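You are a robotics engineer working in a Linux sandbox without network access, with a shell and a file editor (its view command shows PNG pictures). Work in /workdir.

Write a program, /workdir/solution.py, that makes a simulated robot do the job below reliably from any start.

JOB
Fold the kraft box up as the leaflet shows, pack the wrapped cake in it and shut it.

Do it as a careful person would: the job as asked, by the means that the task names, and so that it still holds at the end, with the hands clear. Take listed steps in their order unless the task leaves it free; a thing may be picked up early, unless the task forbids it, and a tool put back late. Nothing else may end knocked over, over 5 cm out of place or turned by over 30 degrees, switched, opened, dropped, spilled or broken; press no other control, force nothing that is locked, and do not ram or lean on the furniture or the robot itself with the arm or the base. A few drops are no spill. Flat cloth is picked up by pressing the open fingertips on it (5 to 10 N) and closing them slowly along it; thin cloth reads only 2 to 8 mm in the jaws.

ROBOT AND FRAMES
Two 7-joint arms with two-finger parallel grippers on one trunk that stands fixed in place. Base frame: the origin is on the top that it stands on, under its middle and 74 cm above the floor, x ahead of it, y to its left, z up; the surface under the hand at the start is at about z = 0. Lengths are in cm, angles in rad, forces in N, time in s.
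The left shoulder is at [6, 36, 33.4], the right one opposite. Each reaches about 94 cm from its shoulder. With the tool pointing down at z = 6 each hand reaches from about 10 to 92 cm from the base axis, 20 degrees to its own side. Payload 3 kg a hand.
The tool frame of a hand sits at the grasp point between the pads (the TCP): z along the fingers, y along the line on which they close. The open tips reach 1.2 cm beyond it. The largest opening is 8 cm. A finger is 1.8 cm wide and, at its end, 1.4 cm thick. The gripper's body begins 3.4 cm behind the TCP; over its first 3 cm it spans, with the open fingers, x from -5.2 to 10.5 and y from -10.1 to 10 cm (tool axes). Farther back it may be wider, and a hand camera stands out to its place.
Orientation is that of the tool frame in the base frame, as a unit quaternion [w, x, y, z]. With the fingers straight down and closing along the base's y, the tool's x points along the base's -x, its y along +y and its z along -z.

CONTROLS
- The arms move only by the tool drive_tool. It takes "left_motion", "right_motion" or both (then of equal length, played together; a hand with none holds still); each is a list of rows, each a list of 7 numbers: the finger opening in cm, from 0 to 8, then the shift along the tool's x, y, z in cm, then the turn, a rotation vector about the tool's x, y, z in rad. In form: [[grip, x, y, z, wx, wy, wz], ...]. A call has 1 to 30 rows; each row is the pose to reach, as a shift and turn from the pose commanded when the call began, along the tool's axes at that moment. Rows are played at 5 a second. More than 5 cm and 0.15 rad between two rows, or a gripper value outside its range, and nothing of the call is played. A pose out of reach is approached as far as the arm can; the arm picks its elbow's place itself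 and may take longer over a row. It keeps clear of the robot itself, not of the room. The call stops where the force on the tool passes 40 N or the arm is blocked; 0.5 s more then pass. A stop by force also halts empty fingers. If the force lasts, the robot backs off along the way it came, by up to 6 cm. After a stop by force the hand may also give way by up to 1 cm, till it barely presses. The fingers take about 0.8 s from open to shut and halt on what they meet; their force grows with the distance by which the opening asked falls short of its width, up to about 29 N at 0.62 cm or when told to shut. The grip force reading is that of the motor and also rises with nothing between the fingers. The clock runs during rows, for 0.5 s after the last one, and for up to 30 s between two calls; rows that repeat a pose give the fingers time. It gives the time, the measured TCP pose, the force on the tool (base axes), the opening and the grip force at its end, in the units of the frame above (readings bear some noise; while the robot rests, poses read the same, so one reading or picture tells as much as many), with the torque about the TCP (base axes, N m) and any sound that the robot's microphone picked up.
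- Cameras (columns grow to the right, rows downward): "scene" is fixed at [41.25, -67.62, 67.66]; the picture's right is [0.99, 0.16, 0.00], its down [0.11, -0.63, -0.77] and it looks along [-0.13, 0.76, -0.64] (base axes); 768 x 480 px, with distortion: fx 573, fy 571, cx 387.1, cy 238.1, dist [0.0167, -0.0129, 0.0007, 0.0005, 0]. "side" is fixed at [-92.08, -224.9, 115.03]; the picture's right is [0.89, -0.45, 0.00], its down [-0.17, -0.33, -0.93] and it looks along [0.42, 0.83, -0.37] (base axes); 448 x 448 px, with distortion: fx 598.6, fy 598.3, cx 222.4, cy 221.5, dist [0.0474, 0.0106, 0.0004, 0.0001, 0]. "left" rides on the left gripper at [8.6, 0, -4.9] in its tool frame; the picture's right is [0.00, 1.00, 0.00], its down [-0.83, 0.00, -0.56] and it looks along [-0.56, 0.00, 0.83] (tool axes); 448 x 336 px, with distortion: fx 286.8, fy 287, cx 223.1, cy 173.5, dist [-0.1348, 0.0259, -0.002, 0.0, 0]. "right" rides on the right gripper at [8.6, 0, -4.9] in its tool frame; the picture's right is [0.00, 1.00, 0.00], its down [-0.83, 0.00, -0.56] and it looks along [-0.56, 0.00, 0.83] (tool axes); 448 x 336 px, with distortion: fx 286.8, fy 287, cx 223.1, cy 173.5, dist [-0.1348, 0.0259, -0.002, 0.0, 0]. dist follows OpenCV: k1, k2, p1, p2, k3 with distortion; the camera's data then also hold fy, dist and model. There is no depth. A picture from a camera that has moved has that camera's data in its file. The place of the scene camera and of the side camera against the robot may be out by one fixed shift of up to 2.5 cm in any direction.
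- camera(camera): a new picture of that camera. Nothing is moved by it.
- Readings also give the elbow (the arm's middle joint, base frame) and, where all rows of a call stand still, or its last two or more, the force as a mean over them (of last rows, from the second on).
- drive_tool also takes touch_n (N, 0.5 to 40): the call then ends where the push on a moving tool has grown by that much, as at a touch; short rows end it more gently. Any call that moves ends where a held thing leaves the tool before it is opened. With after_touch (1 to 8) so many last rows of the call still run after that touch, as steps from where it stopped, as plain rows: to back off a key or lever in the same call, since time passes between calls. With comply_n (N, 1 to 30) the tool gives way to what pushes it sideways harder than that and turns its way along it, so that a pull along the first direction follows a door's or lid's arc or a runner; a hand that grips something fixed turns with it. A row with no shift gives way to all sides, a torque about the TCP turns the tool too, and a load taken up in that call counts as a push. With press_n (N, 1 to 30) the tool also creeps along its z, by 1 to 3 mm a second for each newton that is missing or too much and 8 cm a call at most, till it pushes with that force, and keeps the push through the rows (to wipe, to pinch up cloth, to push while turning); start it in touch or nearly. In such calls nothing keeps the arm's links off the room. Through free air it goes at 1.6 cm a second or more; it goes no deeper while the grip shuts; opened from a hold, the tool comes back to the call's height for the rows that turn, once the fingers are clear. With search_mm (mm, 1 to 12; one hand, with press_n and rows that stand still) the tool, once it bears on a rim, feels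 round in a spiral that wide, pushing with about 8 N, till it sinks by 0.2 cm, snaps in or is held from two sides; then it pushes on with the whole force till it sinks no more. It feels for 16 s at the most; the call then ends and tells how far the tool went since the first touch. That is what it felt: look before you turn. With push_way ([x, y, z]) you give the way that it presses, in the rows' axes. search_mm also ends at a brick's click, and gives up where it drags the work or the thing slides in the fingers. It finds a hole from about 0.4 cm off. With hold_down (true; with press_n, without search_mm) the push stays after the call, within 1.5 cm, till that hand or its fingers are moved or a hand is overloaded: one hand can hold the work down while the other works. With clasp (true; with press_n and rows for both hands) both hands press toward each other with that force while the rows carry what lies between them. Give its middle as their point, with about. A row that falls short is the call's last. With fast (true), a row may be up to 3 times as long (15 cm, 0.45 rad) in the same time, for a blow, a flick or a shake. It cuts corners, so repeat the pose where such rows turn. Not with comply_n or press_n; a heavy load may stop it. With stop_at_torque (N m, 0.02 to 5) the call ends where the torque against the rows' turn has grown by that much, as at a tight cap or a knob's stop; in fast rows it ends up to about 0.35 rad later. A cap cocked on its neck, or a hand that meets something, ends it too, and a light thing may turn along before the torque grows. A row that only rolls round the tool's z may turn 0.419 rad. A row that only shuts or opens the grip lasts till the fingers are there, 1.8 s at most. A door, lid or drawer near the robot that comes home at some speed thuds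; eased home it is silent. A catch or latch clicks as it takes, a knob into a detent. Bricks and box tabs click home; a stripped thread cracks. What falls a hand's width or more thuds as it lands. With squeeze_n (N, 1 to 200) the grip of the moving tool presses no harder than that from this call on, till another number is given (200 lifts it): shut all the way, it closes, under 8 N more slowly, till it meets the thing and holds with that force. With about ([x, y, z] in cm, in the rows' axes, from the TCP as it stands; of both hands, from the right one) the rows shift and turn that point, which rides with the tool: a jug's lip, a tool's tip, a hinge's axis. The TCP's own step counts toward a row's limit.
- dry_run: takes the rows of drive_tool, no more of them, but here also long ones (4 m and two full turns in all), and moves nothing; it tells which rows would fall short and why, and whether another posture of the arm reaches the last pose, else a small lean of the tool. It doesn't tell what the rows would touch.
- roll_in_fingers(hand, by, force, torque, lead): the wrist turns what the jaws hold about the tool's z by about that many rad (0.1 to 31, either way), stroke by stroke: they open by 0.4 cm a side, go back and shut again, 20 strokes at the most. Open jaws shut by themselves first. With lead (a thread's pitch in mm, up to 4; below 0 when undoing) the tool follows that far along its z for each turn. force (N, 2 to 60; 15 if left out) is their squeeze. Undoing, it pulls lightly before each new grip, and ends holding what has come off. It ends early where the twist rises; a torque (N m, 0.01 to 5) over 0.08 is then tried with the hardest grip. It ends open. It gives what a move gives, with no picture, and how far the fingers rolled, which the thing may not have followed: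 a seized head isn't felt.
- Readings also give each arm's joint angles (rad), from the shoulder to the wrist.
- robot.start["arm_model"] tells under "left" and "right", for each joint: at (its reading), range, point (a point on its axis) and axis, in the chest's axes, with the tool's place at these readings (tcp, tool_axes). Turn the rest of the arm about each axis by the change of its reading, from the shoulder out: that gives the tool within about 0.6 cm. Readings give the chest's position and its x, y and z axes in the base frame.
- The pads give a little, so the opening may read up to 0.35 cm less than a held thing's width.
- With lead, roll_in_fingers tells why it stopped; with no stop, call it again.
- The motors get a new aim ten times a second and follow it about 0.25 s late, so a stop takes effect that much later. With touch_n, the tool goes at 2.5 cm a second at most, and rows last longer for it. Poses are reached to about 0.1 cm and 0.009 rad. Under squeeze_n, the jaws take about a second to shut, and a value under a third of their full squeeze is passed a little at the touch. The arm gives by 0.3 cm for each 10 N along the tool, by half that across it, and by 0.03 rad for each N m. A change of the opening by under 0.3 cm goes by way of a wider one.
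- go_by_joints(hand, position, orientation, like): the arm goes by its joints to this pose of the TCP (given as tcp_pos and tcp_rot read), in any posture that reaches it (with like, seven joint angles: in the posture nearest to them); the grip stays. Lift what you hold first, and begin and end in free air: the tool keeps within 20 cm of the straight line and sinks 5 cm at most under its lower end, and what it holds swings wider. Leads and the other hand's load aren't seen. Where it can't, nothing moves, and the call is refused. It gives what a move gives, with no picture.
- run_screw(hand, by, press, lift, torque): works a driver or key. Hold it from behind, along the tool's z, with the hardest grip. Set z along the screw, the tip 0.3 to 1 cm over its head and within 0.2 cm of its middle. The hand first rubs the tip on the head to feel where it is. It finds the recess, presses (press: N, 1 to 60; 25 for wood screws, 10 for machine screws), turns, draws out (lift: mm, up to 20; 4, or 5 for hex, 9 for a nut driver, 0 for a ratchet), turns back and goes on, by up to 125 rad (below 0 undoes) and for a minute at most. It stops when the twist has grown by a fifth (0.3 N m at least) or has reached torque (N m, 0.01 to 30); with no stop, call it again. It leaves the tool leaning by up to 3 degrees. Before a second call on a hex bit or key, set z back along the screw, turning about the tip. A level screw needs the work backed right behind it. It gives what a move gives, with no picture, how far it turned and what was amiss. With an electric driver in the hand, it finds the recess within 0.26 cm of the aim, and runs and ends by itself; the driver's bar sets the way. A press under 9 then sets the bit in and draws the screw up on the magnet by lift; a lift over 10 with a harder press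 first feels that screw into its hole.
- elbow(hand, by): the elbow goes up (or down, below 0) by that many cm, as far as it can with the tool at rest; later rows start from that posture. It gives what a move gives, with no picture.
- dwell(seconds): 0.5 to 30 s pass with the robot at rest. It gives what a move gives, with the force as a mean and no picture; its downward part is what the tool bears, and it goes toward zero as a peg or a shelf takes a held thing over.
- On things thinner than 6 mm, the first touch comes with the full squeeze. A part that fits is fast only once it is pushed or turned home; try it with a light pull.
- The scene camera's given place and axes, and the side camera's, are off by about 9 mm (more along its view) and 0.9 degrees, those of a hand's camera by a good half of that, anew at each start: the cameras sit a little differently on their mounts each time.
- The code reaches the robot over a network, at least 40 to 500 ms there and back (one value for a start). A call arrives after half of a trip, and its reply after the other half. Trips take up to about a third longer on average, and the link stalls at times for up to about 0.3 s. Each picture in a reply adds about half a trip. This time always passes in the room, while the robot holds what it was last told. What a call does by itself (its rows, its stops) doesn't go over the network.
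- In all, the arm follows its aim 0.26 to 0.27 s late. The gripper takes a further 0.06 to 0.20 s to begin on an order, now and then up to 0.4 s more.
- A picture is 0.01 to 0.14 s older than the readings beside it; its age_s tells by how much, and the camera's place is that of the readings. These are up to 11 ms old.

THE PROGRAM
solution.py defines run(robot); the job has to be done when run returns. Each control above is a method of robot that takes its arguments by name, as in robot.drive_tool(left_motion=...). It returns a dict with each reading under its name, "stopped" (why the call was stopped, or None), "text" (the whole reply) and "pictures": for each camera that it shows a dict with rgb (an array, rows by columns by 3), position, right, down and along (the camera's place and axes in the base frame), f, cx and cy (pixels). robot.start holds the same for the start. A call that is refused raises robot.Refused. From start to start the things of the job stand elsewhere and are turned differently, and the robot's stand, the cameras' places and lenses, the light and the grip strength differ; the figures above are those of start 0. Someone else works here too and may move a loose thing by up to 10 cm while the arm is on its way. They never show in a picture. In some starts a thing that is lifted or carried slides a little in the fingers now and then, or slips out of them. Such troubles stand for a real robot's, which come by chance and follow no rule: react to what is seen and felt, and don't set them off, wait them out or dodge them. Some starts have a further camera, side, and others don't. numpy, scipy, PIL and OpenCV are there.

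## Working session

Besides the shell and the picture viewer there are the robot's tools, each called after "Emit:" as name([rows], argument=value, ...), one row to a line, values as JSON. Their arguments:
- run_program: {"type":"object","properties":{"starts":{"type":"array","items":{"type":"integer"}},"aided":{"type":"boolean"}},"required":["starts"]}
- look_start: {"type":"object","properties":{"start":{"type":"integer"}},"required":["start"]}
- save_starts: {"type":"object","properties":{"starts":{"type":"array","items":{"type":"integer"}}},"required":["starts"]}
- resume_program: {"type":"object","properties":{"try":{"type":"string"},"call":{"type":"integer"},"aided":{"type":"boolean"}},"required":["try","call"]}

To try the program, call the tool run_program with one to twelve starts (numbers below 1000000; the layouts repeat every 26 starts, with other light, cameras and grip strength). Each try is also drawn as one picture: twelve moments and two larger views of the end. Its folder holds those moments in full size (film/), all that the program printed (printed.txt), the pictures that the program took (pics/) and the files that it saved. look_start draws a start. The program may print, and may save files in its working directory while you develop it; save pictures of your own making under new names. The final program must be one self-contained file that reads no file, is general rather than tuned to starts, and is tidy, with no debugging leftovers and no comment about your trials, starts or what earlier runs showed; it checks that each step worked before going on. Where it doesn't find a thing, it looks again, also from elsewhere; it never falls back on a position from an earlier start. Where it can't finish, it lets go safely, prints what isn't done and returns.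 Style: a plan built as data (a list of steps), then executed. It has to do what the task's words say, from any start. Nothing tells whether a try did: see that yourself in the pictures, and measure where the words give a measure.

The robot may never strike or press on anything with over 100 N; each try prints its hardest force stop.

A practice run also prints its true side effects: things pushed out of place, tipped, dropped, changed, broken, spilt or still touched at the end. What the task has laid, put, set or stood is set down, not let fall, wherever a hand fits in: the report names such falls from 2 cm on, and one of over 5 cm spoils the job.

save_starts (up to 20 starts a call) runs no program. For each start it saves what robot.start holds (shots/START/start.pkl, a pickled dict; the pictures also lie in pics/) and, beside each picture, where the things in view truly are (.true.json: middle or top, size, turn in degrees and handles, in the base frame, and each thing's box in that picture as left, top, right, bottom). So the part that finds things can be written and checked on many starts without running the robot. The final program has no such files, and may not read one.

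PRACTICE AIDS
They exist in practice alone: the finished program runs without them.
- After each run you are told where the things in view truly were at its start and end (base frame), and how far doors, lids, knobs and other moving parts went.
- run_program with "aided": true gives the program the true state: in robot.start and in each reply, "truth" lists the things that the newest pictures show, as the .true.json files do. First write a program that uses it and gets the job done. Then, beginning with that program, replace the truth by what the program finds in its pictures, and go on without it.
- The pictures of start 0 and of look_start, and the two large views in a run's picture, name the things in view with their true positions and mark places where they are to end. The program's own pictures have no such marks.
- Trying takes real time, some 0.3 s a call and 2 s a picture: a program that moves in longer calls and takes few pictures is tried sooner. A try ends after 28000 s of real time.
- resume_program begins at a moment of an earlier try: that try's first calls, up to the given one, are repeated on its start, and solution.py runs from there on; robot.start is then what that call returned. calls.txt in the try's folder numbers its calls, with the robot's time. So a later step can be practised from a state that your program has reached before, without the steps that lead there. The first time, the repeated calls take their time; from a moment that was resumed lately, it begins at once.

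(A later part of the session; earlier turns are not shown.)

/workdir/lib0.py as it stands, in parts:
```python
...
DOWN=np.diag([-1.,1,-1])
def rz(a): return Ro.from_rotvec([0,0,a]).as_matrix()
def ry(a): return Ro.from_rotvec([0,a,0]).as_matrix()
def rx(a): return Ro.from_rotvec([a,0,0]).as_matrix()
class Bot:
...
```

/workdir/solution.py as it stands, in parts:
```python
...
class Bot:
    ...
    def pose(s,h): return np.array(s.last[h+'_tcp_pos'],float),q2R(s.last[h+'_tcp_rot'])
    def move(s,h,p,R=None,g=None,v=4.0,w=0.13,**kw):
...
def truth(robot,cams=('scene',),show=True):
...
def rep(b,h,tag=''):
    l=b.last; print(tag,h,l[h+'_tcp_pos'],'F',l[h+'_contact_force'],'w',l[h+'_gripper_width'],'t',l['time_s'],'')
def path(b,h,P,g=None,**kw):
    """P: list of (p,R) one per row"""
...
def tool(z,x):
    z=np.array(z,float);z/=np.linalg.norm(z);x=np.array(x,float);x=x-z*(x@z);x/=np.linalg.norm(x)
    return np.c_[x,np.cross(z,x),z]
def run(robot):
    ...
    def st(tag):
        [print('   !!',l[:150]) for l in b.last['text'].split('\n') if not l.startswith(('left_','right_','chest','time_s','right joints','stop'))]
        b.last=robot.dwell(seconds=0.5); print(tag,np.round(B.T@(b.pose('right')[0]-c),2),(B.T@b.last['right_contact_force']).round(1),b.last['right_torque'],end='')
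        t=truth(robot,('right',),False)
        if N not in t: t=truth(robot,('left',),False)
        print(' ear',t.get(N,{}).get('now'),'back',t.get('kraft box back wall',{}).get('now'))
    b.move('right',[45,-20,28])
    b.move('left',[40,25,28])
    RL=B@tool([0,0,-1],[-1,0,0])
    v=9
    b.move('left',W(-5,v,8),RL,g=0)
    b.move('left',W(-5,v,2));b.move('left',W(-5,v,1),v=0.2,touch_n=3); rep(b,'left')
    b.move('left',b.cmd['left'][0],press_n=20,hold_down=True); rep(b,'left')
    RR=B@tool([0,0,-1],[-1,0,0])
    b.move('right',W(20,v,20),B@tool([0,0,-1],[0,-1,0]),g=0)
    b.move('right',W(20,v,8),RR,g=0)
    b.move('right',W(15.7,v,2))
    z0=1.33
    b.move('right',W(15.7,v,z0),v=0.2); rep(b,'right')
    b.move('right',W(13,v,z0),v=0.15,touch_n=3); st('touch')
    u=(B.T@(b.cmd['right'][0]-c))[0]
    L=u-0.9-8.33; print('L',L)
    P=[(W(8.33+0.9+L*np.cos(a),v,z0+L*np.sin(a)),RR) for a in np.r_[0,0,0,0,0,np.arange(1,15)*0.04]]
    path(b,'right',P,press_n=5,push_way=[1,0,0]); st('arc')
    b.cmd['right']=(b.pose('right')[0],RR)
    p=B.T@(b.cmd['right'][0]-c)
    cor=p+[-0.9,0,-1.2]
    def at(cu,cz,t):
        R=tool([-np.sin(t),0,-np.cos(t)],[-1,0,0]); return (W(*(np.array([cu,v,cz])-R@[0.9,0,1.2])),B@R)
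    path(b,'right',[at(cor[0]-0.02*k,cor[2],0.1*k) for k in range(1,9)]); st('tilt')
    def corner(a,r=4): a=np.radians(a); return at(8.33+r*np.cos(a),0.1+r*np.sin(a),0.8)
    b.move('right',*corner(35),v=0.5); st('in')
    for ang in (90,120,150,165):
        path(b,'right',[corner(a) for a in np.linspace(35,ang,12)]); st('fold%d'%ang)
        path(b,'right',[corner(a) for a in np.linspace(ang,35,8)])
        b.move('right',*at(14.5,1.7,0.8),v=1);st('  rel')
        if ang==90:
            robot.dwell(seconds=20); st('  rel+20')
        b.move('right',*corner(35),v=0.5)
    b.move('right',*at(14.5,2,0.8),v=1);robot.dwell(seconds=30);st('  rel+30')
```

```bash
cd /workdir; python3 - <<'E'
s=open('solution.py').read()
i=s.index("    RR=B@tool([0,0,-1],[-1,0,0])")
s=s[:i]+'''    RR=B@tool([0,0,-1],[-1,0,0])
    b.move('right',W(20,v,20),B@tool([0,0,-1],[0,-1,0]),g=0)
    b.move('right',W(20,v,8),RR,g=0)
    def slide(u,vv,d,tag):
        b.move('right',W(u,vv,2.2)); b.move('right',W(u,vv,0.8),v=0.2,touch_n=3)
        p=b.cmd['right'][0]
        b.move('right',p+B@np.array(d),v=0.2,press_n=8); F=B.T@b.last['right_contact_force']; print(tag,F.round(1),b.pose('right')[0][2])
        b.last=robot.dwell(seconds=1);print(tag,(B.T@b.last['right_contact_force']).round(1))
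        b.cmd['right']=(b.pose('right')[0],RR); b.move('right',b.pose('right')[0]+[0,0,1]); b.cmd['right']=(b.pose('right')[0],RR)
    slide(19,v,[-2,0,0],'table')
    slide(13,v,[-2,0,0],'card')
    b.move('right',W(15.7,v,2.4))
    z0=1.30
    b.move('right',W(15.7,v,z0),v=0.2); rep(b,'right')
    b.move('right',W(13,v,z0),v=0.15,touch_n=3); st('touch')
    u=(B.T@(b.cmd['right'][0]-c))[0]-0.12
    L=u-0.9-8.33; print('L',L)
    b.move('right',W(u,v,z0)); st('push')
    a0=0
    for a in (0.05,0.1,0.2,0.3,0.4,0.5,0.6,0.7,0.8):
        path(b,'right',[(W(8.33+0.9+L*np.cos(x),v,z0+L*np.sin(x)),RR) for x in np.linspace(a0,a,4)[1:]]); a0=a
        st('a%.0f'%np.degrees(a))
'''
open('solution.py','w').write(s)
E
```

```text
(no output)
```

Emit:
run_program(starts=[9], aided=true)

```text
start 9: the program ran to its end; ended at 72 s after 53 calls; force stops 1, the hardest at 40 N; side effects: kraft back is still touched; picture: runs/012_start9/film.png
truly, at the start (base frame, cm): kraft box middle [18.1, 8.8, 0.1], turned -59.0 degrees; wrapped cake middle [21.5, -27.0, 2.7], turned -89.0 degrees; kraft box inside top [18.4, 9.1, 0.2], turned -59.0 degrees; kraft box tuck flap middle [42.5, 23.7, 0.1], turned to -0.0 degrees (shut 90.0, open 0.0); kraft box lid middle [34.5, 18.9, 0.1], turned to -0.0 degrees (shut 90.0, open 0.0); box leaflet middle [59.7, 2.7, 13.3], turned -99.0 degrees; kraft box right lid wing middle [40.1, 9.9, 0.1], turned to 0.0 degrees (shut 90.0, open 0.0); kraft box left lid wing middle [29.2, 27.9, 0.1], turned to 0.0 degrees (shut 90.0, open 0.0); kraft box back wall middle [26.4, 13.9, 0.1], turned to -0.0 degrees (shut 90.0, open 0.0); kraft box right back ear middle [32.0, 4.3, 0.1], turned to 0.0 degrees (shut 90.0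, open 0.0); kraft box left back ear middle [20.5, 23.3, 0.1], turned to 0.0 degrees (shut 90.0, open 0.0); kraft box right inner wall middle [28.4, -8.1, 0.1], turned to 0.0 degrees (shut 90.0, open 0.0); cake tray middle [21.5, -27.0, 0.6], turned -89.0 degrees; kraft box right wall top middle [26.4, -4.9, 0.1], turned to 0.0 degrees (shut 90.0, open 0.0)
truly, at the end (base frame, cm): kraft box middle [17.4, 10.0, 0.1], turned -58.0 degrees; wrapped cake middle [21.5, -27.0, 2.7], turned -89.0 degrees; kraft box inside top [17.8, 10.2, 0.2], turned -58.0 degrees; kraft box back wall middle [25.7, 15.2, 0.1], turned to -0.0 degrees (shut 90.0, open 0.0); kraft box right back ear middle [31.4, 5.7, 0.1], turned to 0.4 degrees (shut 90.0, open 0.0); kraft box right wall top middle [25.9, -3.6, 0.1], turned to -0.0 degrees (shut 90.0, open 0.0); kraft box right outer wall middle [23.9, -0.3, 0.1], turned to -0.0 degrees (shut 90.0, open 0.0); kraft box right inner wall middle [27.9, -6.8, 0.1], turned to 0.0 degrees (shut 90.0, open 0.0); kraft box lid middle [33.8, 20.2, 0.1], turned to 0.0 degrees (shut 90.0, open 0.0); kraft box right lid wing middle [39.4, 11.4, 0.1], turned to 0.0 degrees (shut 90.0, open 0.0); kraft box left outer wall middle [11.0, 20.4, 0.1], turned to 0.0 degrees (shut 90.0, open 0.0); kraft box left lid wing middle [28.3, 29.2, 0.1], turned to 0.1 degrees (shut 90.0, open 0.0); kraft box left wall top middle [9.0, 23.6, 0.1], turned to -0.0 degrees (shut 90.0, open 0.0); kraft box left inner wall middle [7.0, 26.8, 0.1], turned to -0.0 degrees (shut 90.0, open 0.0); kraft box right front ear middle [15.2, -4.4, 0.1], turned to 0.0 degrees (shut 90.0, open 0.0); kraft box front wall middle [9.2, 4.9, 0.1], turned to -0.0 degrees (shut 90.0,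 open 0.0)
truly, parts that move: kraft box tuck flap turns from 90 (shut) to 0 (open) degrees: -0 at the start, -0 to -0 on the way, -0 at the end; kraft box lid turns from 90 (shut) to 0 (open) degrees: -0 at the start, -0 to -0 on the way, 0 at the end; kraft box right lid wing turns from 90 (shut) to 0 (open) degrees: 0 at the start, 0 to 0 on the way, 0 at the end; kraft box left lid wing turns from 90 (shut) to 0 (open) degrees: 0 at the start, 0 to 0.2 on the way, 0.1 at the end; kraft box back wall turns from 90 (shut) to 0 (open) degrees: -0 at the start, -0 to 0.1 on the way, -0 at the end; kraft box right back ear turns from 90 (shut) to 0 (open) degrees: 0 at the start, -0.1 to 0.4 on the way, 0.4 at the end; kraft box left back ear turns from 90 (shut) to 0 (open) degrees: 0 at the start, 0 to 0.1 on the way, 0.1 at the end; kraft box right inner wall turns from 90 (shut) to 0 (open) degrees: 0 at the start, 0 to 0 on the way, 0 at the end
STOP stopped in row 5 (left hand): the force on the tool changed 
 left [23.2, 17.77, 1.44] F [0.3, -0.4, 0.0] w 0.0 t 8.6 
 left [23.2, 17.77, 1.42] F [-3.8, -1.5, 16.9] w 0.0 t 9.7 
STOP stopped in row 7 (right hand): the force on the tool changed
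STOP stopped in row 7 (right hand): the force on the tool passed 
table [-0.6 -0.7  0.5] 1.23
table [ 0.4 -0.6  0. ]
STOP stopped in row 6 (right hand): the force on the tool changed
card [ 4.1 -1.7 10.6] 1.4
card [ 3.9 -1.  10.5]
 right [34.0, 0.22, 1.33] F [-0.6, -1.3, 0.6] w 0.01 t 34.3 
STOP stopped in row 17 (right hand): the force on the tool change
touch [13.57  9.09  1.37] [ 0.6 -0.   0. ] [-0.02, 0.0, -0.02] ear 0.0 back -0.0
L 4.223395801531739
push [13.45  9.04  1.35] [-0.7  1.2 -0.1] [0.01, 0.0, -0.02] ear -0.0 back -0.0
a3 [13.48  9.13  1.55] [ 0.7  0.  -0.4] [0.02, -0.01, -0.02] ear 0.4 back -0.0
a6 [13.46  9.05  1.77] [ 0.3 -0.2 -0.2] [-0.02, 0.02, -0.01] ear 0.4 back -0.0
a11 [13.39  9.05  2.17] [ 0.1 -0.5 -0.1] [-0.01, 0.0, 0.0] ear 0.4 back -0.0
a17 [13.38  9.04  2.51] [ 0.6 -0.7 -0.4] [0.02, 0.03, 0.0] ear 0.4 back -0.0
   !! right hand out of reach, approached as far as the arm can: row 3 (row 3: the arm would meet the other arm; short by 0.4 cm and 0.0 rad)
a23 [13.38  9.04  2.51] [ 0.3 -0.5 -0.5] [0.03, -0.01, 0.01] ear 0.4 back -0.0
   !! right hand out of reach, approached as far as the arm can: row 2 (row 2: the arm would meet the other arm; short by 0.3 cm and 0.0 rad)
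a29 [13.38  9.04  2.51] [ 0.4 -0.3 -0.3] [0.01, 0.0, 0.0] ear 0.4 back -0.0
   !! right hand out of reach, approached as far as the arm can: row 3 (row 3: the arm would meet the other arm; short by 0.4 cm and 0.0 rad)
a34 [13.38  9.04  2.51] [ 0.5 -0.5  0.3] [-0.02, 0.0, -0.01] ear 0.4 back -0.0
   !! right hand out of reach, approached as far as the arm can: row 2 (row 2: the arm would meet the other arm; short by 0.3 cm and 0.0 rad)
a40 [13.38  9.04  2.51] [ 0.   0.6 -0.1] [0.02, -0.02, 0.0] ear 0.4 back -0.0
   !! right hand out of reach, approached as far as the arm can: row 3 (row 3: the arm would meet the other arm; short by 0.4 cm and 0.0 rad)
a46 [13.38  9.04  2.51] [-0.2  0.3  0.3] [0.01, 0.03, -0.01] ear 0.4 back -0.0
```

```bash
cd /workdir
python3 - <<'E'
s=open('solution.py').read()
i=s.index("    RR=B@tool([0,0,-1],[-1,0,0])")
s=s[:i]+'''    RR=B@tool([0,0,-1],[1,0,0])
    b.move('right',W(15.7,v,8),RR,g=0)
    b.move('right',W(15.7,v,2))
    z0=1.30
    b.move('right',W(15.7,v,z0),v=0.2); rep(b,'right')
    b.move('right',W(13,v,z0),v=0.15,touch_n=3)
    u=(B.T@(b.cmd['right'][0]-c))[0]-0.12
    L=u-0.9-8.33; print('L',L)
    b.move('right',W(u,v,z0)); st('push')
    a0=0
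    for a in (0.1,0.3,0.5,0.7):
        path(b,'right',[(W(8.33+0.9+L*np.cos(x),v,z0+L*np.sin(x)),RR) for x in np.linspace(a0,a,6)[1:]]); a0=a
        st('a%.0f'%np.degrees(a))
    def at(cu,cz,t,s=-1):
        R=tool([-np.sin(t),0,-np.cos(t)],[s,0,0]); return (W(*(np.array([cu,v,cz])-R@[-0.9*s,0,1.2])),B@R)
    def corner(a,r=4,t=0.8,s=-1): a=np.radians(a); return at(8.33+r*np.cos(a),0.1+r*np.sin(a),t,s)
    b.move('right',*corner(60,4.5,0.4,1),v=0.3,w=0.05); st('f60')
    b.move('right',*at(15,4,0.4,1),v=1); st('rel')
    b.move('right',*at(15,0.7,0.2,1),v=1)
    path(b,'right',[corner(a,3,0.2+0.3*(a-25)/65,1) for a in np.linspace(25,90,12)]); st('f90')
    b.move('right',*at(15,3,0.4,1),v=1); st('rel')
    robot.dwell(seconds=10); st('rel+10')
    b.move('right',W(20,v,14),B@tool([0,0,-1],[0,-1,0]))
    b.move('right',*at(16,8,0.4));b.move('right',*at(16,1.7,0.8))
    b.move('right',*corner(35),v=0.5)
    for ang in (120,150):
        path(b,'right',[corner(a) for a in np.linspace(35,ang,12)]); st('fold%d'%ang)
        path(b,'right',[corner(a) for a in np.linspace(ang,35,8)]);st('  rel')
    path(b,'right',[corner(a) for a in np.linspace(35,168,12)]); st('fold168')
    path(b,'right',[corner(a) for a in np.linspace(168,35,8)]);st('  rel')
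    robot.dwell(seconds=20);st('  rel+20')
'''
s=s.replace("b.last=robot.dwell(seconds=0.5); print(tag","print(tag")
open('solution.py','w').write(s)
E
```

```text
(no output)
```

Emit:
run_program(starts=[9], aided=true)

```text
start 9: the program ran to its end; ended at 107 s after 49 calls; force stops 0; side effects: kraft back is still touched; picture: runs/013_start9/film.png
truly, at the start (base frame, cm): kraft box middle [18.1, 8.8, 0.1], turned -59.0 degrees; wrapped cake middle [21.5, -27.0, 2.7], turned -89.0 degrees; kraft box inside top [18.4, 9.1, 0.2], turned -59.0 degrees; kraft box tuck flap middle [42.5, 23.7, 0.1], turned to -0.0 degrees (shut 90.0, open 0.0); kraft box lid middle [34.5, 18.9, 0.1], turned to -0.0 degrees (shut 90.0, open 0.0); box leaflet middle [59.7, 2.7, 13.3], turned -99.0 degrees; kraft box right lid wing middle [40.1, 9.9, 0.1], turned to 0.0 degrees (shut 90.0, open 0.0); kraft box left lid wing middle [29.2, 27.9, 0.1], turned to 0.0 degrees (shut 90.0, open 0.0); kraft box back wall middle [26.4, 13.9, 0.1], turned to -0.0 degrees (shut 90.0, open 0.0); kraft box right back ear middle [32.0, 4.3, 0.1], turned to 0.0 degrees (shut 90.0, open 0.0); kraft box left back ear middle [20.5, 23.3, 0.1], turned to 0.0 degrees (shut 90.0, open 0.0); kraft box right inner wall middle [28.4, -8.1, 0.1], turned to 0.0 degrees (shut 90.0, open 0.0); cake tray middle [21.5, -27.0, 0.6], turned -89.0 degrees; kraft box right wall top middle [26.4, -4.9, 0.1], turned to 0.0 degrees (shut 90.0, open 0.0)
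truly, at the end (base frame, cm): kraft box middle [18.1, 8.8, 0.1], turned -59.0 degrees; wrapped cake middle [21.5, -27.0, 2.7], turned -89.0 degrees; kraft box inside top [18.4, 9.1, 0.2], turned -59.0 degrees; kraft box right back ear middle [32.0, 4.3, 0.2], turned to 1.2 degrees (shut 90.0, open 0.0); kraft box back wall middle [26.4, 13.9, 0.1], turned to 0.1 degrees (shut 90.0, open 0.0); kraft box left back ear middle [20.5, 23.3, 0.1], turned to 0.1 degrees (shut 90.0, open 0.0); kraft box right outer wall middle [24.4, -1.6, 0.1], turned to 0.0 degrees (shut 90.0, open 0.0); kraft box right wall top middle [26.4, -4.9, 0.1], turned to -0.0 degrees (shut 90.0, open 0.0); kraft box right lid wing middle [40.1, 10.0, 0.1], turned to 0.4 degrees (shut 90.0, open 0.0); kraft box right inner wall middle [28.4, -8.1, 0.1], turned to -0.0 degrees (shut 90.0, open 0.0); kraft box lid middle [34.6, 18.9, 0.1], turned to 0.1 degrees (shut 90.0, open 0.0); kraft box left outer wall middle [11.7, 19.3, 0.1], turned to 0.0 degrees (shut 90.0, open 0.0); kraft box left lid wing middle [29.2, 27.9, 0.1], turned to 0.2 degrees (shut 90.0, open 0.0); kraft box left wall top middle [9.7, 22.5, 0.1], turned to -0.0 degrees (shut 90.0, open 0.0); kraft box left inner wall middle [7.8, 25.8, 0.1], turned to -0.0 degrees (shut 90.0, open 0.0); kraft box right front ear middle [15.7, -5.6, 0.1], turned to -0.0 degrees (shut 90.0, open 0.0)
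truly, parts that move: kraft box tuck flap turns from 90 (shut) to 0 (open) degrees: -0 at the start, -0 to -0 on the way, -0 at the end; kraft box lid turns from 90 (shut) to 0 (open) degrees: -0 at the start, -0 to 0.1 on the way, 0.1 at the end; kraft box right lid wing turns from 90 (shut) to 0 (open) degrees: 0 at the start, 0 to 0.4 on the way, 0.4 at the end; kraft box left lid wing turns from 90 (shut) to 0 (open) degrees: 0 at the start, 0 to 0.2 on the way, 0.2 at the end; kraft box back wall turns from 90 (shut) to 0 (open) degrees: -0 at the start, -0 to 0.1 on the way, 0.1 at the end; kraft box right back ear turns from 90 (shut) to 0 (open) degrees: 0 at the start, 0 to 1.3 on the way, 1.2 at the end; kraft box left back ear turns from 90 (shut) to 0 (open) degrees: 0 at the start, 0 to 0.1 on the way, 0.1 at the end; kraft box right inner wall turns from 90 (shut) to 0 (open) degrees: 0 at the start, 0 to 0 on the way, -0 at the end
STOP stopped in row 5 (left hand): the force on the tool changed 
 left [23.23, 17.83, 1.45] F [0.3, -0.1, -0.1] w 0.0 t 8.6 
 left [23.22, 17.83, 1.42] F [-0.7, -1.3, 16.3] w 0.0 t 9.7 
 right [33.78, 0.07, 1.29] F [0.3, -0.6, -0.5] w 0.0 t 16.7 
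STOP stopped in row 9 (right hand): the force on the tool changed
L 5.511486985836768
push [14.85  8.84  1.24] [ 3.  -0.1 -0.1] [-0.03, 0.01, 0.03] ear 0.0 back 0.1
a6 [14.7   8.84  1.76] [ 0.2 -0.1  0.1] [-0.02, 0.01, 0.01] ear 1.3 back 0.1
a17 [14.5   8.8   3.01] [-0.2  0.   0. ] [0.02, -0.02, -0.01] ear 1.3 back 0.1
a29 [14.12  8.89  3.98] [ 0.6  0.2 -0.2] [0.05, 0.01, 0.02] ear 1.3 back 0.1
a40 [13.44  8.85  4.91] [-1.4  0.5 -0.7] [0.0, -0.01, 0.04] ear 1.3 back 0.1
f60 [11.89  8.85  4.85] [ 0.1  0.1 -1.3] [0.02, -0.01, 0.02] ear 1.3 back 0.1
rel [16.41  8.84  4.79] [ 0.2 -0.2  0.3] [0.02, -0.02, -0.01] ear 1.3 back 0.1
f90 [9.78 8.98 3.71] [-1.2 -0.7  0.4] [0.01, 0.04, 0.03] ear 1.3 back 0.1
rel [16.28  8.72  3.71] [-0.6 -0.2 -0.5] [-0.01, -0.02, -0.03] ear 1.3 back 0.1
rel+10 [16.28  8.72  3.71] [-0.6 -0.2 -0.5] [-0.01, -0.02, -0.03] ear 1.3 back 0.1
fold120 [7.8  8.84 3.76] [-0.2 -0.1 -0.5] [0.02, -0.01, 0.0] ear 1.2 back 0.1
  rel [13.21  8.84  2.55] [-0.7 -0.6  0.4] [0.01, 0.0, -0.01] ear 1.2 back 0.1
fold150 [6.31 8.84 2.23] [-0.2  0.   0.4] [0.01, -0.01, -0.02] ear 1.2 back 0.1
  rel [13.05  8.95  2.6 ] [ 0.  -0.5  0.2] [-0.01, 0.02, 0.0] ear 1.2 back 0.1
fold168 [6.07 8.9  1.68] [ 3.8 -4.1 16.2] [-0.01, 0.03, 0.04] ear 1.2 back 0.1
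  rel [13.2   8.88  2.69] [ 0.2  0.3 -0.5] [-0.01, 0.03, -0.03] ear 1.2 back 0.1
  rel+20 [13.2   8.88  2.69] [ 0.2  0.3 -0.5] [-0.01, 0.03, -0.03] ear 1.2 back 0.1
```

```bash
cd /workdir; python3 - <<'E'
s=open('solution.py').read()
i=s.index("    RR=B@tool([0,0,-1],[1,0,0])")
s=s[:i]+'''    RR=B@tool([0,0,-1],[1,0,0])
    def now():
        tr=b.last['truth']; tr=tr['things'] if isinstance(tr,dict) else tr
        return {x['name']:x.get('now') for x in tr}.get(N)
    def st(tag):
        [print('   !!',l[:150]) for l in b.last['text'].split('\\n') if not l.startswith(('left_','right_','chest','time_s','right joints','stop'))]
        print(tag,np.round(B.T@(b.pose('right')[0]-c),2),(B.T@b.last['right_contact_force']).round(1),'ear',now())
    b.move('right',W(15.7,v,8),RR,g=0)
    b.move('right',W(15.7,v,2)); robot.camera(camera='right')
    z0=1.30
    def at(cu,cz,t,s=-1):
        R=tool([-np.sin(t),0,-np.cos(t)],[s,0,0]); return (W(*(np.array([cu,v,cz])-R@[-0.9*s,0,1.2])),B@R)
    def corner(a,r=4,t=0.8,s=-1): a=np.radians(a); return at(8.33+r*np.cos(a),0.1+r*np.sin(a),t,s)
    for k in range(4):
        b.move('right',W(15.5,v,2))
        b.move('right',W(15.5,v,z0),v=0.3)
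        b.move('right',W(13,v,z0),v=0.15,touch_n=2.5); st('touch')
        u=(B.T@(b.cmd['right'][0]-c))[0]-0.1
        L=u-0.9-8.33
        b.move('right',W(u,v,z0)); st('push')
        path(b,'right',[(W(8.33+0.9+L*np.cos(x),v,z0+L*np.sin(x)),RR) for x in np.linspace(0,0.7,6)[1:]]); st('arc')
        a=now(); truth(robot,('right',))
        if a and a>25: break
    b.move('right',*corner(60,4.5,0.4,1),v=0.3,w=0.05); st('f60')
    b.move('right',*at(15,4,0.4,1),v=1); st('rel')
    if now()<10: return
    b.move('right',*at(15,0.7,0.2,1),v=1)
    path(b,'right',[corner(a,3,0.2+0.3*(a-25)/65,1) for a in np.linspace(25,90,12)]); st('f90')
    b.move('right',*at(15,3,0.4,1),v=1); st('rel')
    b.last=robot.dwell(seconds=5); st('rel+5')
    b.move('right',W(20,v,14),B@tool([0,0,-1],[0,-1,0]))
    b.move('right',*at(16,8,0.4));b.move('right',*at(16,1.7,0.8))
    b.move('right',*corner(35),v=0.5)
    for ang in (120,150,168):
        path(b,'right',[corner(a) for a in np.linspace(35,ang,12)]); st('fold%d'%ang)
        path(b,'right',[corner(a) for a in np.linspace(ang,35,8)]);st('  rel')
    b.last=robot.dwell(seconds=10);st('  rel+10')
'''
open('solution.py','w').write(s)
E
```

```text
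(no output)
```

Emit:
run_program(starts=[9], aided=true)

```text
start 9: the program ran to its end; ended at 51 s after 35 calls; force stops 0; side effects: kraft back is still touched; picture: runs/014_start9/film.png
truly, at the start (base frame, cm): kraft box middle [18.1, 8.8, 0.1], turned -59.0 degrees; wrapped cake middle [21.5, -27.0, 2.7], turned -89.0 degrees; kraft box inside top [18.4, 9.1, 0.2], turned -59.0 degrees; kraft box tuck flap middle [42.5, 23.7, 0.1], turned to -0.0 degrees (shut 90.0, open 0.0); kraft box lid middle [34.5, 18.9, 0.1], turned to -0.0 degrees (shut 90.0, open 0.0); box leaflet middle [59.7, 2.7, 13.3], turned -99.0 degrees; kraft box right lid wing middle [40.1, 9.9, 0.1], turned to 0.0 degrees (shut 90.0, open 0.0); kraft box left lid wing middle [29.2, 27.9, 0.1], turned to 0.0 degrees (shut 90.0, open 0.0); kraft box back wall middle [26.4, 13.9, 0.1], turned to -0.0 degrees (shut 90.0, open 0.0); kraft box right back ear middle [32.0, 4.3, 0.1], turned to 0.0 degrees (shut 90.0, open 0.0); kraft box left back ear middle [20.5, 23.3, 0.1], turned to 0.0 degrees (shut 90.0, open 0.0); kraft box right inner wall middle [28.4, -8.1, 0.1], turned to 0.0 degrees (shut 90.0, open 0.0); cake tray middle [21.5, -27.0, 0.6], turned -89.0 degrees; kraft box right wall top middle [26.4, -4.9, 0.1], turned to 0.0 degrees (shut 90.0, open 0.0)
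truly, at the end (base frame, cm): kraft box middle [18.1, 8.9, 0.1], turned -59.0 degrees; wrapped cake middle [21.5, -27.0, 2.7], turned -89.0 degrees; kraft box inside top [18.4, 9.1, 0.2], turned -59.0 degrees; kraft box back wall middle [26.4, 13.9, 0.1], turned to 0.1 degrees (shut 90.0, open 0.0); kraft box right back ear middle [32.0, 4.3, 0.2], turned to 1.1 degrees (shut 90.0, open 0.0); kraft box right wall top middle [26.4, -4.8, 0.1], turned to -0.0 degrees (shut 90.0, open 0.0); kraft box right inner wall middle [28.4, -8.1, 0.1], turned to -0.0 degrees (shut 90.0, open 0.0); kraft box right outer wall middle [24.4, -1.6, 0.1], turned to -0.0 degrees (shut 90.0, open 0.0); kraft box lid middle [34.6, 18.9, 0.1], turned to 0.0 degrees (shut 90.0, open 0.0); kraft box left outer wall middle [11.8, 19.3, 0.1], turned to 0.0 degrees (shut 90.0, open 0.0); kraft box left lid wing middle [29.2, 27.9, 0.1], turned to 0.2 degrees (shut 90.0, open 0.0); kraft box right lid wing middle [40.1, 9.9, 0.1], turned to 0.1 degrees (shut 90.0, open 0.0); kraft box left wall top middle [9.8, 22.6, 0.1], turned to -0.0 degrees (shut 90.0, open 0.0); kraft box left inner wall middle [7.8, 25.8, 0.1], turned to -0.0 degrees (shut 90.0, open 0.0); kraft box front wall middle [9.8, 3.9, 0.1], turned to -0.0 degrees (shut 90.0, open 0.0); kraft box left front ear middle [4.2, 13.4, 0.1], turned to -0.0 degrees (shut 90.0, open 0.0)
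truly, parts that move: kraft box tuck flap turns from 90 (shut) to 0 (open) degrees: -0 at the start, -0 to -0 on the way, -0 at the end; kraft box lid turns from 90 (shut) to 0 (open) degrees: -0 at the start, -0 to -0 on the way, 0 at the end; kraft box right lid wing turns from 90 (shut) to 0 (open) degrees: 0 at the start, 0 to 0.1 on the way, 0.1 at the end; kraft box left lid wing turns from 90 (shut) to 0 (open) degrees: 0 at the start, 0 to 0.2 on the way, 0.2 at the end; kraft box back wall turns from 90 (shut) to 0 (open) degrees: -0 at the start, -0 to 0.1 on the way, 0.1 at the end; kraft box right back ear turns from 90 (shut) to 0 (open) degrees: 0 at the start, 0 to 1.3 on the way, 1.1 at the end; kraft box left back ear turns from 90 (shut) to 0 (open) degrees: 0 at the start, 0 to 0.1 on the way, 0.1 at the end; kraft box right inner wall turns from 90 (shut) to 0 (open) degrees: 0 at the start, 0 to 0 on the way, -0 at the end
STOP stopped in row 5 (left hand): the force on the tool changed 
 left [23.19, 17.78, 1.41] F [0.2, 0.5, 0.9] w 0.02 t 8.8 
 left [23.19, 17.79, 1.39] F [-4.1, -1.2, 17.0] w 0.02 t 9.9 
STOP stopped in row 5 (right hand): the force on the tool changed
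touch [15.18  8.76  1.25] [ 0.4 -0.1 -0.4] ear 0.0
push [15.08  8.81  1.34] [-0.5 -0.2  0.2] ear 0.0
arc [13.69  8.75  5.15] [-0.  -0.2  0.1] ear 0.0
  T [] [('kraft box', [18.1, 8.9, 0.1], -59.0, 0)]
STOP stopped in row 6 (right hand): the force on the tool changed
touch [14.87  8.89  1.3 ] [ 1.  -0.4 -0.3] ear 0.0
push [14.87  8.85  1.28] [3.2 0.4 0. ] ear 0.0
arc [13.48  8.76  4.9 ] [ 0.7 -0.4  0.1] ear 1.3
  T [('right back ear', 1.3)] [('kraft box', [18.1, 8.9, 0.1], -59.0, 0)]
STOP stopped in row 7 (right hand): the force on the tool changed
touch [14.87  8.84  1.29] [ 0.8  1.3 -0.4] ear 1.0
push [14.88  8.88  1.28] [ 3.2  0.  -0.5] ear 0.8
arc [13.5   8.8   4.88] [ 0.4 -0.3 -0.8] ear 1.2
  T [('right back ear', 1.2)] [('kraft box', [18.1, 8.9, 0.1], -59.0, 0)]
STOP stopped in row 7 (right hand): the force on the tool changed
touch [14.89  8.83  1.33] [ 0.6 -0.4  0.4] ear 0.8
push [14.89  8.83  1.31] [ 3.7  1.  -0.7] ear 0.7
arc [13.48  8.8   4.83] [-0.4 -0.2 -1.2] ear 1.1
  T [('right back ear', 1.1)] [('kraft box', [18.1, 8.9, 0.1], -59.0, 0)]
f60 [11.81  8.9   4.76] [ 0.3 -0.1  0.6] ear 1.1
rel [16.12  8.82  4.77] [ 0.5 -0.9 -0.9] ear 1.1
```

```bash
cd /workdir
cat lib0.py > solution.py; cat >> solution.py <<'E'
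def run(robot):
    b=Bot(robot)
    c=np.array([18.1,8.8,0]); B=rz(np.radians(-58.6))
    W=lambda u,v,z:c+B@np.array([u,v,z])
    def now():
        tr=b.last['truth']; tr=tr['things'] if isinstance(tr,dict) else tr
        d={x['name']:x.get('now') for x in tr}
        return [d.get('kraft box right '+n) for n in('outer wall','wall top','inner wall')]
    def st(tag):
        [print('   !!',l[:150]) for l in b.last['text'].split('\n') if not l.startswith(('left_','right_','chest','time_s','right joints','stop'))]
        print(tag,np.round(B.T@(b.pose('right')[0]-c),2),(B.T@b.last['right_contact_force']).round(1),now())
    b.move('right',[38,-18,20],g=0)
    b.move('left',[40,25,28])
    for ax,t in (('x',0),('x',12),('x',25),('x',42),('y',10),('y',22)):
        t=np.radians(t); R=(ry(t) if ax=='x' else rx(t))@DOWN
        if R[2,0]<-0.01: R=ry(-t)@DOWN
        b.move('right',[38,-18,2.3],R); b.move('right',[38,-18,0.8],v=0.1,touch_n=2.5)
        p,Rm=b.pose('right'); print(ax,np.degrees(t).round(),p[2],Rm[2].round(3),b.last['right_contact_force'])
        b.move('right',[38,-18,2.5])
    b.move('right',[38,-18,8])
    RL=B@tool([0,0,-1],[-1,0,0])
    b.move('left',W(-2,2,8),RL,g=0)
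    b.move('left',W(-2,2,2));b.move('left',W(-2,2,1),v=0.2,touch_n=3)
    b.move('left',b.cmd['left'][0],press_n=20,hold_down=True); rep(b,'left')
    for name,g,off,tl in (('outer',0,1.45,-0.02),('pad',8,-4,0.03)):
        R=B@ry(tl)@tool([0,0,-1],[0,-1,0])
        b.move('right',W(24+off,0,5),R,g=g); robot.camera(camera='right')
        b.move('right',W(24+off,0,2)); b.move('right',W(24+off,0,0.8),v=0.1,touch_n=2.5); st(name+' table')
        z0=b.pose('right')[0][2]+0.07
        b.move('right',W(24+off,0,z0+0.1)); b.move('right',W(24+off,0,z0)); st('ready')
        b.move('right',W(22+off,0,z0),v=0.1,touch_n=2.5); st('touch')
        u=(B.T@(b.cmd['right'][0]-c))[0]-0.1
        b.move('right',W(u,0,z0)); st('push')
        L=9;a0=0
        for a in (0.06,0.15,0.3,0.5):
            path(b,'right',[(W(u-L+L*np.cos(x),0,z0+L*np.sin(x)),R) for x in np.linspace(a0,a,4)[1:]]); st('arc'); a0=a
        b.move('right',W(u+0.5,0,z0+L*np.sin(a)+1)); st('rel')
        b.move('right',W(u+2,0,8)); st('rel')
E
```

```text
(no output)
```

Emit:
run_program(starts=[9,35], aided=true)

```text
start 9: the program ran to its end; ended at 84 s after 53 calls; force stops 0; side effects: kraft is still touched; picture: runs/015_start9/film.png
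truly, at the start (base frame, cm): kraft box middle [18.1, 8.8, 0.1], turned -59.0 degrees; wrapped cake middle [21.5, -27.0, 2.7], turned -89.0 degrees; kraft box inside top [18.4, 9.1, 0.2], turned -59.0 degrees; kraft box tuck flap middle [42.5, 23.7, 0.1], turned to -0.0 degrees (shut 90.0, open 0.0); kraft box lid middle [34.5, 18.9, 0.1], turned to -0.0 degrees (shut 90.0, open 0.0); box leaflet middle [59.7, 2.7, 13.3], turned -99.0 degrees; kraft box right lid wing middle [40.1, 9.9, 0.1], turned to 0.0 degrees (shut 90.0, open 0.0); kraft box left lid wing middle [29.2, 27.9, 0.1], turned to 0.0 degrees (shut 90.0, open 0.0); kraft box back wall middle [26.4, 13.9, 0.1], turned to -0.0 degrees (shut 90.0, open 0.0); kraft box right back ear middle [32.0, 4.3, 0.1], turned to 0.0 degrees (shut 90.0, open 0.0); kraft box left back ear middle [20.5, 23.3, 0.1], turned to 0.0 degrees (shut 90.0, open 0.0); kraft box right inner wall middle [28.4, -8.1, 0.1], turned to 0.0 degrees (shut 90.0, open 0.0); cake tray middle [21.5, -27.0, 0.6], turned -89.0 degrees; kraft box right wall top middle [26.4, -4.9, 0.1], turned to 0.0 degrees (shut 90.0, open 0.0)
truly, at the end (base frame, cm): kraft box middle [18.0, 8.8, 0.1], turned -59.0 degrees; wrapped cake middle [21.5, -27.0, 2.7], turned -89.0 degrees; kraft box inside top [18.4, 9.1, 0.2], turned -59.0 degrees; kraft box right inner wall middle [28.3, -8.1, 0.3], turned to 0.8 degrees (shut 90.0, open 0.0); kraft box back wall middle [26.3, 13.9, 0.1], turned to 0.0 degrees (shut 90.0, open 0.0); kraft box right wall top middle [26.4, -4.9, 0.1], turned to 0.8 degrees (shut 90.0, open 0.0); kraft box front wall middle [9.8, 3.8, 0.1], turned to 0.0 degrees (shut 90.0, open 0.0); kraft box right outer wall middle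 [24.4, -1.6, 0.1], turned to 0.2 degrees (shut 90.0, open 0.0); kraft box left front ear middle [4.1, 13.4, 0.1], turned to 0.0 degrees (shut 90.0, open 0.0); kraft box right back ear middle [31.9, 4.3, 0.1], turned to 0.0 degrees (shut 90.0, open 0.0); kraft box right front ear middle [15.6, -5.6, 0.1], turned to 0.0 degrees (shut 90.0, open 0.0); kraft box lid middle [34.5, 18.9, 0.1], turned to -0.0 degrees (shut 90.0, open 0.0); kraft box left inner wall middle [7.7, 25.8, 0.1], turned to -0.0 degrees (shut 90.0, open 0.0); kraft box left lid wing middle [29.1, 27.9, 0.1], turned to 0.0 degrees (shut 90.0, open 0.0); cake tray middle [21.5, -27.0, 0.6], turned -89.0 degrees; kraft box right lid wing middle [40.1, 9.9, 0.1], turned to -0.0 degrees (shut 90.0, open 0.0)
truly, parts that move: kraft box tuck flap turns from 90 (shut) to 0 (open) degrees: -0 at the start, -0 to -0 on the way, -0 at the end; kraft box lid turns from 90 (shut) to 0 (open) degrees: -0 at the start, -0 to -0 on the way, -0 at the end; kraft box right lid wing turns from 90 (shut) to 0 (open) degrees: 0 at the start, 0 to 0 on the way, -0 at the end; kraft box left lid wing turns from 90 (shut) to 0 (open) degrees: 0 at the start, 0 to 0 on the way, 0 at the end; kraft box back wall turns from 90 (shut) to 0 (open) degrees: -0 at the start, -0 to -0 on the way, 0 at the end; kraft box right back ear turns from 90 (shut) to 0 (open) degrees: 0 at the start, 0 to 0 on the way, 0 at the end; kraft box left back ear turns from 90 (shut) to 0 (open) degrees: 0 at the start, 0 to 0 on the way, 0 at the end; kraft box right inner wall turns from 90 (shut) to 0 (open) degrees: 0 at the start, 0 to 0.8 on the way, 0.8 at the end
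STOP stopped in row 14 (right hand): the force on the tool change
x 0.0 1.23 [ 0.  0. -1.] [0.0, 0.1, -0.6]
STOP stopped in row 12 (right hand): the force on the tool change
x 12.0 1.39 [ 0.207  0.002 -0.978] [-0.5, -1.1, -0.1]
STOP stopped in row 9 (right hand): the force on the tool changed
x 25.0 1.49 [ 0.422  0.002 -0.907] [0.1, 0.6, 0.4]
STOP stopped in row 3 (right hand): the arm was blocked; the comm
STOP stopped in row 13 (right hand): the force on the tool change
x 42.0 1.52 [ 0.659  0.003 -0.752] [0.2, 0.0, 0.7]
STOP stopped in row 11 (right hand): the force on the tool change
y 10.0 1.47 [-0.01   0.175 -0.984] [-0.1, 0.0, -0.8]
STOP stopped in row 8 (right hand): the force on the tool changed
y 22.0 1.66 [-0.016  0.379 -0.925] [0.2, 0.5, 0.6]
STOP stopped in row 5 (left hand): the force on the tool changed 
 left [18.88, 11.51, 1.41] F [1.3, 1.5, 18.4] w 0.0 t 45.4 
STOP stopped in row 9 (right hand): the force on the tool changed
outer table [25.67 -0.15  1.28] [ 0.6 -0.5  0.8] [0.0, -0.0, -0.0]
ready [25.57 -0.22  1.33] [ 0.3  0.3 -0.2] [0.0, -0.0, -0.0]
STOP stopped in row 9 (right hand): the force on the tool changed
touch [24.84 -0.23  1.3 ] [-0.  -0.2  1.1] [0.0, -0.0, -0.0]
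push [24.85 -0.22  1.3 ] [-0.1 -0.   0. ] [0.0, -0.0, -0.0]
arc [24.83 -0.19  1.83] [-0.5 -0.1  0.4] [0.0, -0.0, -0.0]
arc [24.54 -0.24  2.65] [ 0.1 -0.1  1.1] [0.0, -0.0, -0.0]
arc [24.33 -0.28  4.02] [-0.9 -0.   0.2] [0.0, -0.0, -0.0]
arc [23.65 -0.45  5.65] [ 0.2 -0.4  0. ] [0.0, -0.0, -0.0]
rel [25.27 -0.4   6.68] [ 0.5 -0.3  0.2] [0.0, -0.0, -0.0]
rel [26.75 -0.29  7.94] [-0.6 -0.4  0.7] [0.0, -0.0, -0.0]
STOP stopped in row 8 (right hand): the force on the tool changed
pad table [20.09 -0.14  1.4 ] [-0.4 -0.   1. ] [0.0, -0.0, -0.0]
ready [20.08 -0.26  1.5 ] [-0.1 -0.5  0.3] [0.0, -0.0, -0.0]
STOP stopped in row 11 (right hand): the force on the tool change
touch [19.3  -0.24  1.51] [-0.4  0.8 -0.2] [0.0, -0.0, -0.0]
push [19.28 -0.29  1.49] [ 3.4 -0.2  0. ] [0.0, -0.0, -0.0]
arc [19.14 -0.19  2.08] [-0.4 -0.1 -0.9] [0.2, 0.8, 0.8]
arc [19.08 -0.16  2.95] [-0.4 -1.3  0.9] [0.2, 0.8, 0.8]
arc [18.79 -0.31  4.22] [0.5 0.8 0.1] [0.2, 0.8, 0.8]
arc [18.06 -0.24  5.74] [-0.1 -1.2 -0.4] [0.2, 0.8, 0.8]
rel [19.72 -0.28  6.65] [-0.1  0.3  0.1] [0.2, 0.8, 0.8]
rel [21.22 -0.34  8.01] [ 0.3 -0.4 -0.7] [0.2, 0.8, 0.8]

start 35: the program ran to its end; ended at 72 s after 53 calls; force stops 1, the hardest at 40 N; side effects: kraft is still touched; picture: runs/015_start35/film.png
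truly, at the start (base frame, cm): kraft box middle [18.1, 8.8, 0.1], turned -59.0 degrees; wrapped cake middle [21.5, -27.1, 2.7], turned -89.0 degrees; kraft box inside top [18.4, 9.0, 0.2], turned -59.0 degrees; box leaflet middle [59.7, 2.7, 13.3], turned -99.0 degrees; kraft box tuck flap middle [42.5, 23.7, 0.1], turned to -0.0 degrees (shut 90.0, open 0.0); kraft box right lid wing middle [40.1, 9.9, 0.1], turned to 0.0 degrees (shut 90.0, open 0.0); kraft box lid middle [34.6, 18.9, 0.1], turned to -0.0 degrees (shut 90.0, open 0.0); kraft box left lid wing middle [29.2, 27.9, 0.1], turned to 0.0 degrees (shut 90.0, open 0.0); kraft box right back ear middle [32.0, 4.3, 0.1], turned to 0.0 degrees (shut 90.0, open 0.0); kraft box back wall middle [26.4, 13.9, 0.1], turned to -0.0 degrees (shut 90.0, open 0.0); kraft box left back ear middle [20.5, 23.3, 0.1], turned to 0.0 degrees (shut 90.0, open 0.0)
truly, at the end (base frame, cm): kraft box middle [18.1, 8.8, 0.1], turned -59.0 degrees; wrapped cake middle [21.5, -27.1, 2.7], turned -89.0 degrees; kraft box inside top [18.5, 9.0, 0.2], turned -59.0 degrees; kraft box back wall middle [26.4, 13.9, 0.1], turned to 0.0 degrees (shut 90.0, open 0.0); kraft box right inner wall middle [28.4, -8.1, 0.2], turned to 0.3 degrees (shut 90.0, open 0.0); kraft box right wall top middle [26.4, -4.9, 0.2], turned to 0.1 degrees (shut 90.0, open 0.0); kraft box left outer wall middle [11.8, 19.3, 0.1], turned to 0.0 degrees (shut 90.0, open 0.0); kraft box left back ear middle [20.5, 23.3, 0.1], turned to 0.0 degrees (shut 90.0, open 0.0); kraft box right outer wall middle [24.4, -1.6, 0.1], turned to 0.5 degrees (shut 90.0, open 0.0); kraft box front wall middle [9.9, 3.8, 0.1], turned to 0.0 degrees (shut 90.0, open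 0.0); kraft box left wall top middle [9.8, 22.5, 0.1], turned to -0.0 degrees (shut 90.0, open 0.0); kraft box left front ear middle [4.2, 13.4, 0.1], turned to 0.0 degrees (shut 90.0, open 0.0); kraft box right back ear middle [32.0, 4.3, 0.1], turned to 0.0 degrees (shut 90.0, open 0.0); kraft box right front ear middle [15.7, -5.6, 0.1], turned to 0.0 degrees (shut 90.0, open 0.0); kraft box lid middle [34.6, 18.9, 0.1], turned to -0.0 degrees (shut 90.0, open 0.0); kraft box left inner wall middle [7.8, 25.8, 0.1], turned to -0.0 degrees (shut 90.0, open 0.0)
truly, parts that move: kraft box tuck flap turns from 90 (shut) to 0 (open) degrees: -0 at the start, -0 to -0 on the way, -0 at the end; kraft box right lid wing turns from 90 (shut) to 0 (open) degrees: 0 at the start, 0 to 0 on the way, 0 at the end; kraft box lid turns from 90 (shut) to 0 (open) degrees: -0 at the start, -0 to -0 on the way, -0 at the end; kraft box left lid wing turns from 90 (shut) to 0 (open) degrees: 0 at the start, 0 to 0 on the way, 0 at the end; kraft box right back ear turns from 90 (shut) to 0 (open) degrees: 0 at the start, 0 to 0 on the way, 0 at the end; kraft box back wall turns from 90 (shut) to 0 (open) degrees: -0 at the start, -0 to -0 on the way, 0 at the end; kraft box left back ear turns from 90 (shut) to 0 (open) degrees: 0 at the start, 0 to 0 on the way, 0 at the end; kraft box right inner wall turns from 90 (shut) to 0 (open) degrees: 0 at the start, 0 to 14.6 on the way, 0.3 at the end
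STOP stopped in row 15 (right hand): the force on the tool passed
x 0.0 1.24 [ 0.  0. -1.] [-0.3, -0.6, -0.2]
STOP stopped in row 11 (right hand): the force on the tool change
x 12.0 1.41 [ 0.207  0.004 -0.978] [-0.3, 0.4, 0.7]
STOP stopped in row 11 (right hand): the force on the tool change
x 25.0 1.5 [ 0.422  0.    -0.907] [0.1, -1.0, 0.5]
STOP stopped in row 10 (right hand): the force on the tool change
x 42.0 1.5 [ 0.672  0.003 -0.741] [-0.5, -0.4, 0.8]
STOP stopped in row 10 (right hand): the force on the tool change
y 10.0 1.47 [ 0.001  0.173 -0.985] [0.3, 0.4, -0.2]
STOP stopped in row 7 (right hand): the force on the tool changed
y 22.0 1.69 [ 0.     0.375 -0.927] [0.3, 0.1, -0.8]
STOP stopped in row 4 (left hand): the force on the tool changed 
 left [18.89, 11.73, 1.4] F [-3.5, 1.3, 18.5] w 0.01 t 39.7 
STOP stopped in row 8 (right hand): the force on the tool changed
outer table [25.61 -0.13  1.25] [0.4 0.2 0.4] [0.0, -0.0, -0.0]
ready [ 2.559e+01 -1.000e-02  1.340e+00] [-0.5 -0.5 -0.3] [0.0, -0.0, -0.0]
STOP stopped in row 11 (right hand): the force on the tool change
touch [24.66 -0.09  1.33] [ 2.6 -0.8 -0.3] [0.0, -0.0, -0.0]
push [24.63 -0.09  1.33] [3.4 1.1 0.3] [0.0, -0.0, -0.0]
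arc [24.63 -0.09  1.8 ] [ 2.6  2.  -0.4] [1.1, 0.7, 0.6]
arc [24.54 -0.12  2.66] [3.2 1.4 0.9] [1.5, 3.8, 3.8]
arc [24.29 -0.13  3.98] [ 2.  -1.3  0.7] [2.8, 7.8, 7.7]
arc [23.51 -0.1   5.64] [ 1.8 -0.2  1.2] [3.1, 14.7, 14.6]
rel [25.13 -0.18  6.59] [ 0.1 -0.1  0. ] [0.4, -0.0, 0.3]
rel [26.52 -0.12  7.89] [-0.3 -0.5 -0.4] [0.4, -0.0, 0.3]
STOP stopped in row 7 (right hand): the force on the tool changed
pad table [20.   -0.02  1.38] [-0.6 -0.4 -0.7] [0.4, -0.0, 0.3]
ready [19.98 -0.08  1.46] [-0.1  0.8 -1.1] [0.4, -0.0, 0.3]
STOP stopped in row 10 (right hand): the force on the tool change
touch [19.32 -0.15  1.53] [ 0.3 -0.1  0.3] [0.5, -0.0, 0.3]
push [19.32 -0.15  1.52] [ 1.4 -0.6 -0.7] [0.5, -0.0, 0.3]
arc [19.24 -0.09  2.04] [-0.2  0.7 -0.1] [0.5, 0.1, 0.3]
arc [19.16 -0.09  2.87] [-0.6 -0.7  0.4] [0.5, 0.1, 0.3]
arc [18.95 -0.07  4.16] [-2.  -0.1  0. ] [0.5, 0.1, 0.3]
arc [18.14 -0.08  5.79] [ 0.2 -0.2  0.1] [0.5, 0.1, 0.3]
rel [19.75  0.02  6.88] [ 1.1  0.1 -0.6] [0.5, 0.1, 0.3]
rel [2.123e+01 1.000e-02 7.990e+00] [0.2 0.3 0.6] [0.5, 0.1, 0.3]
```

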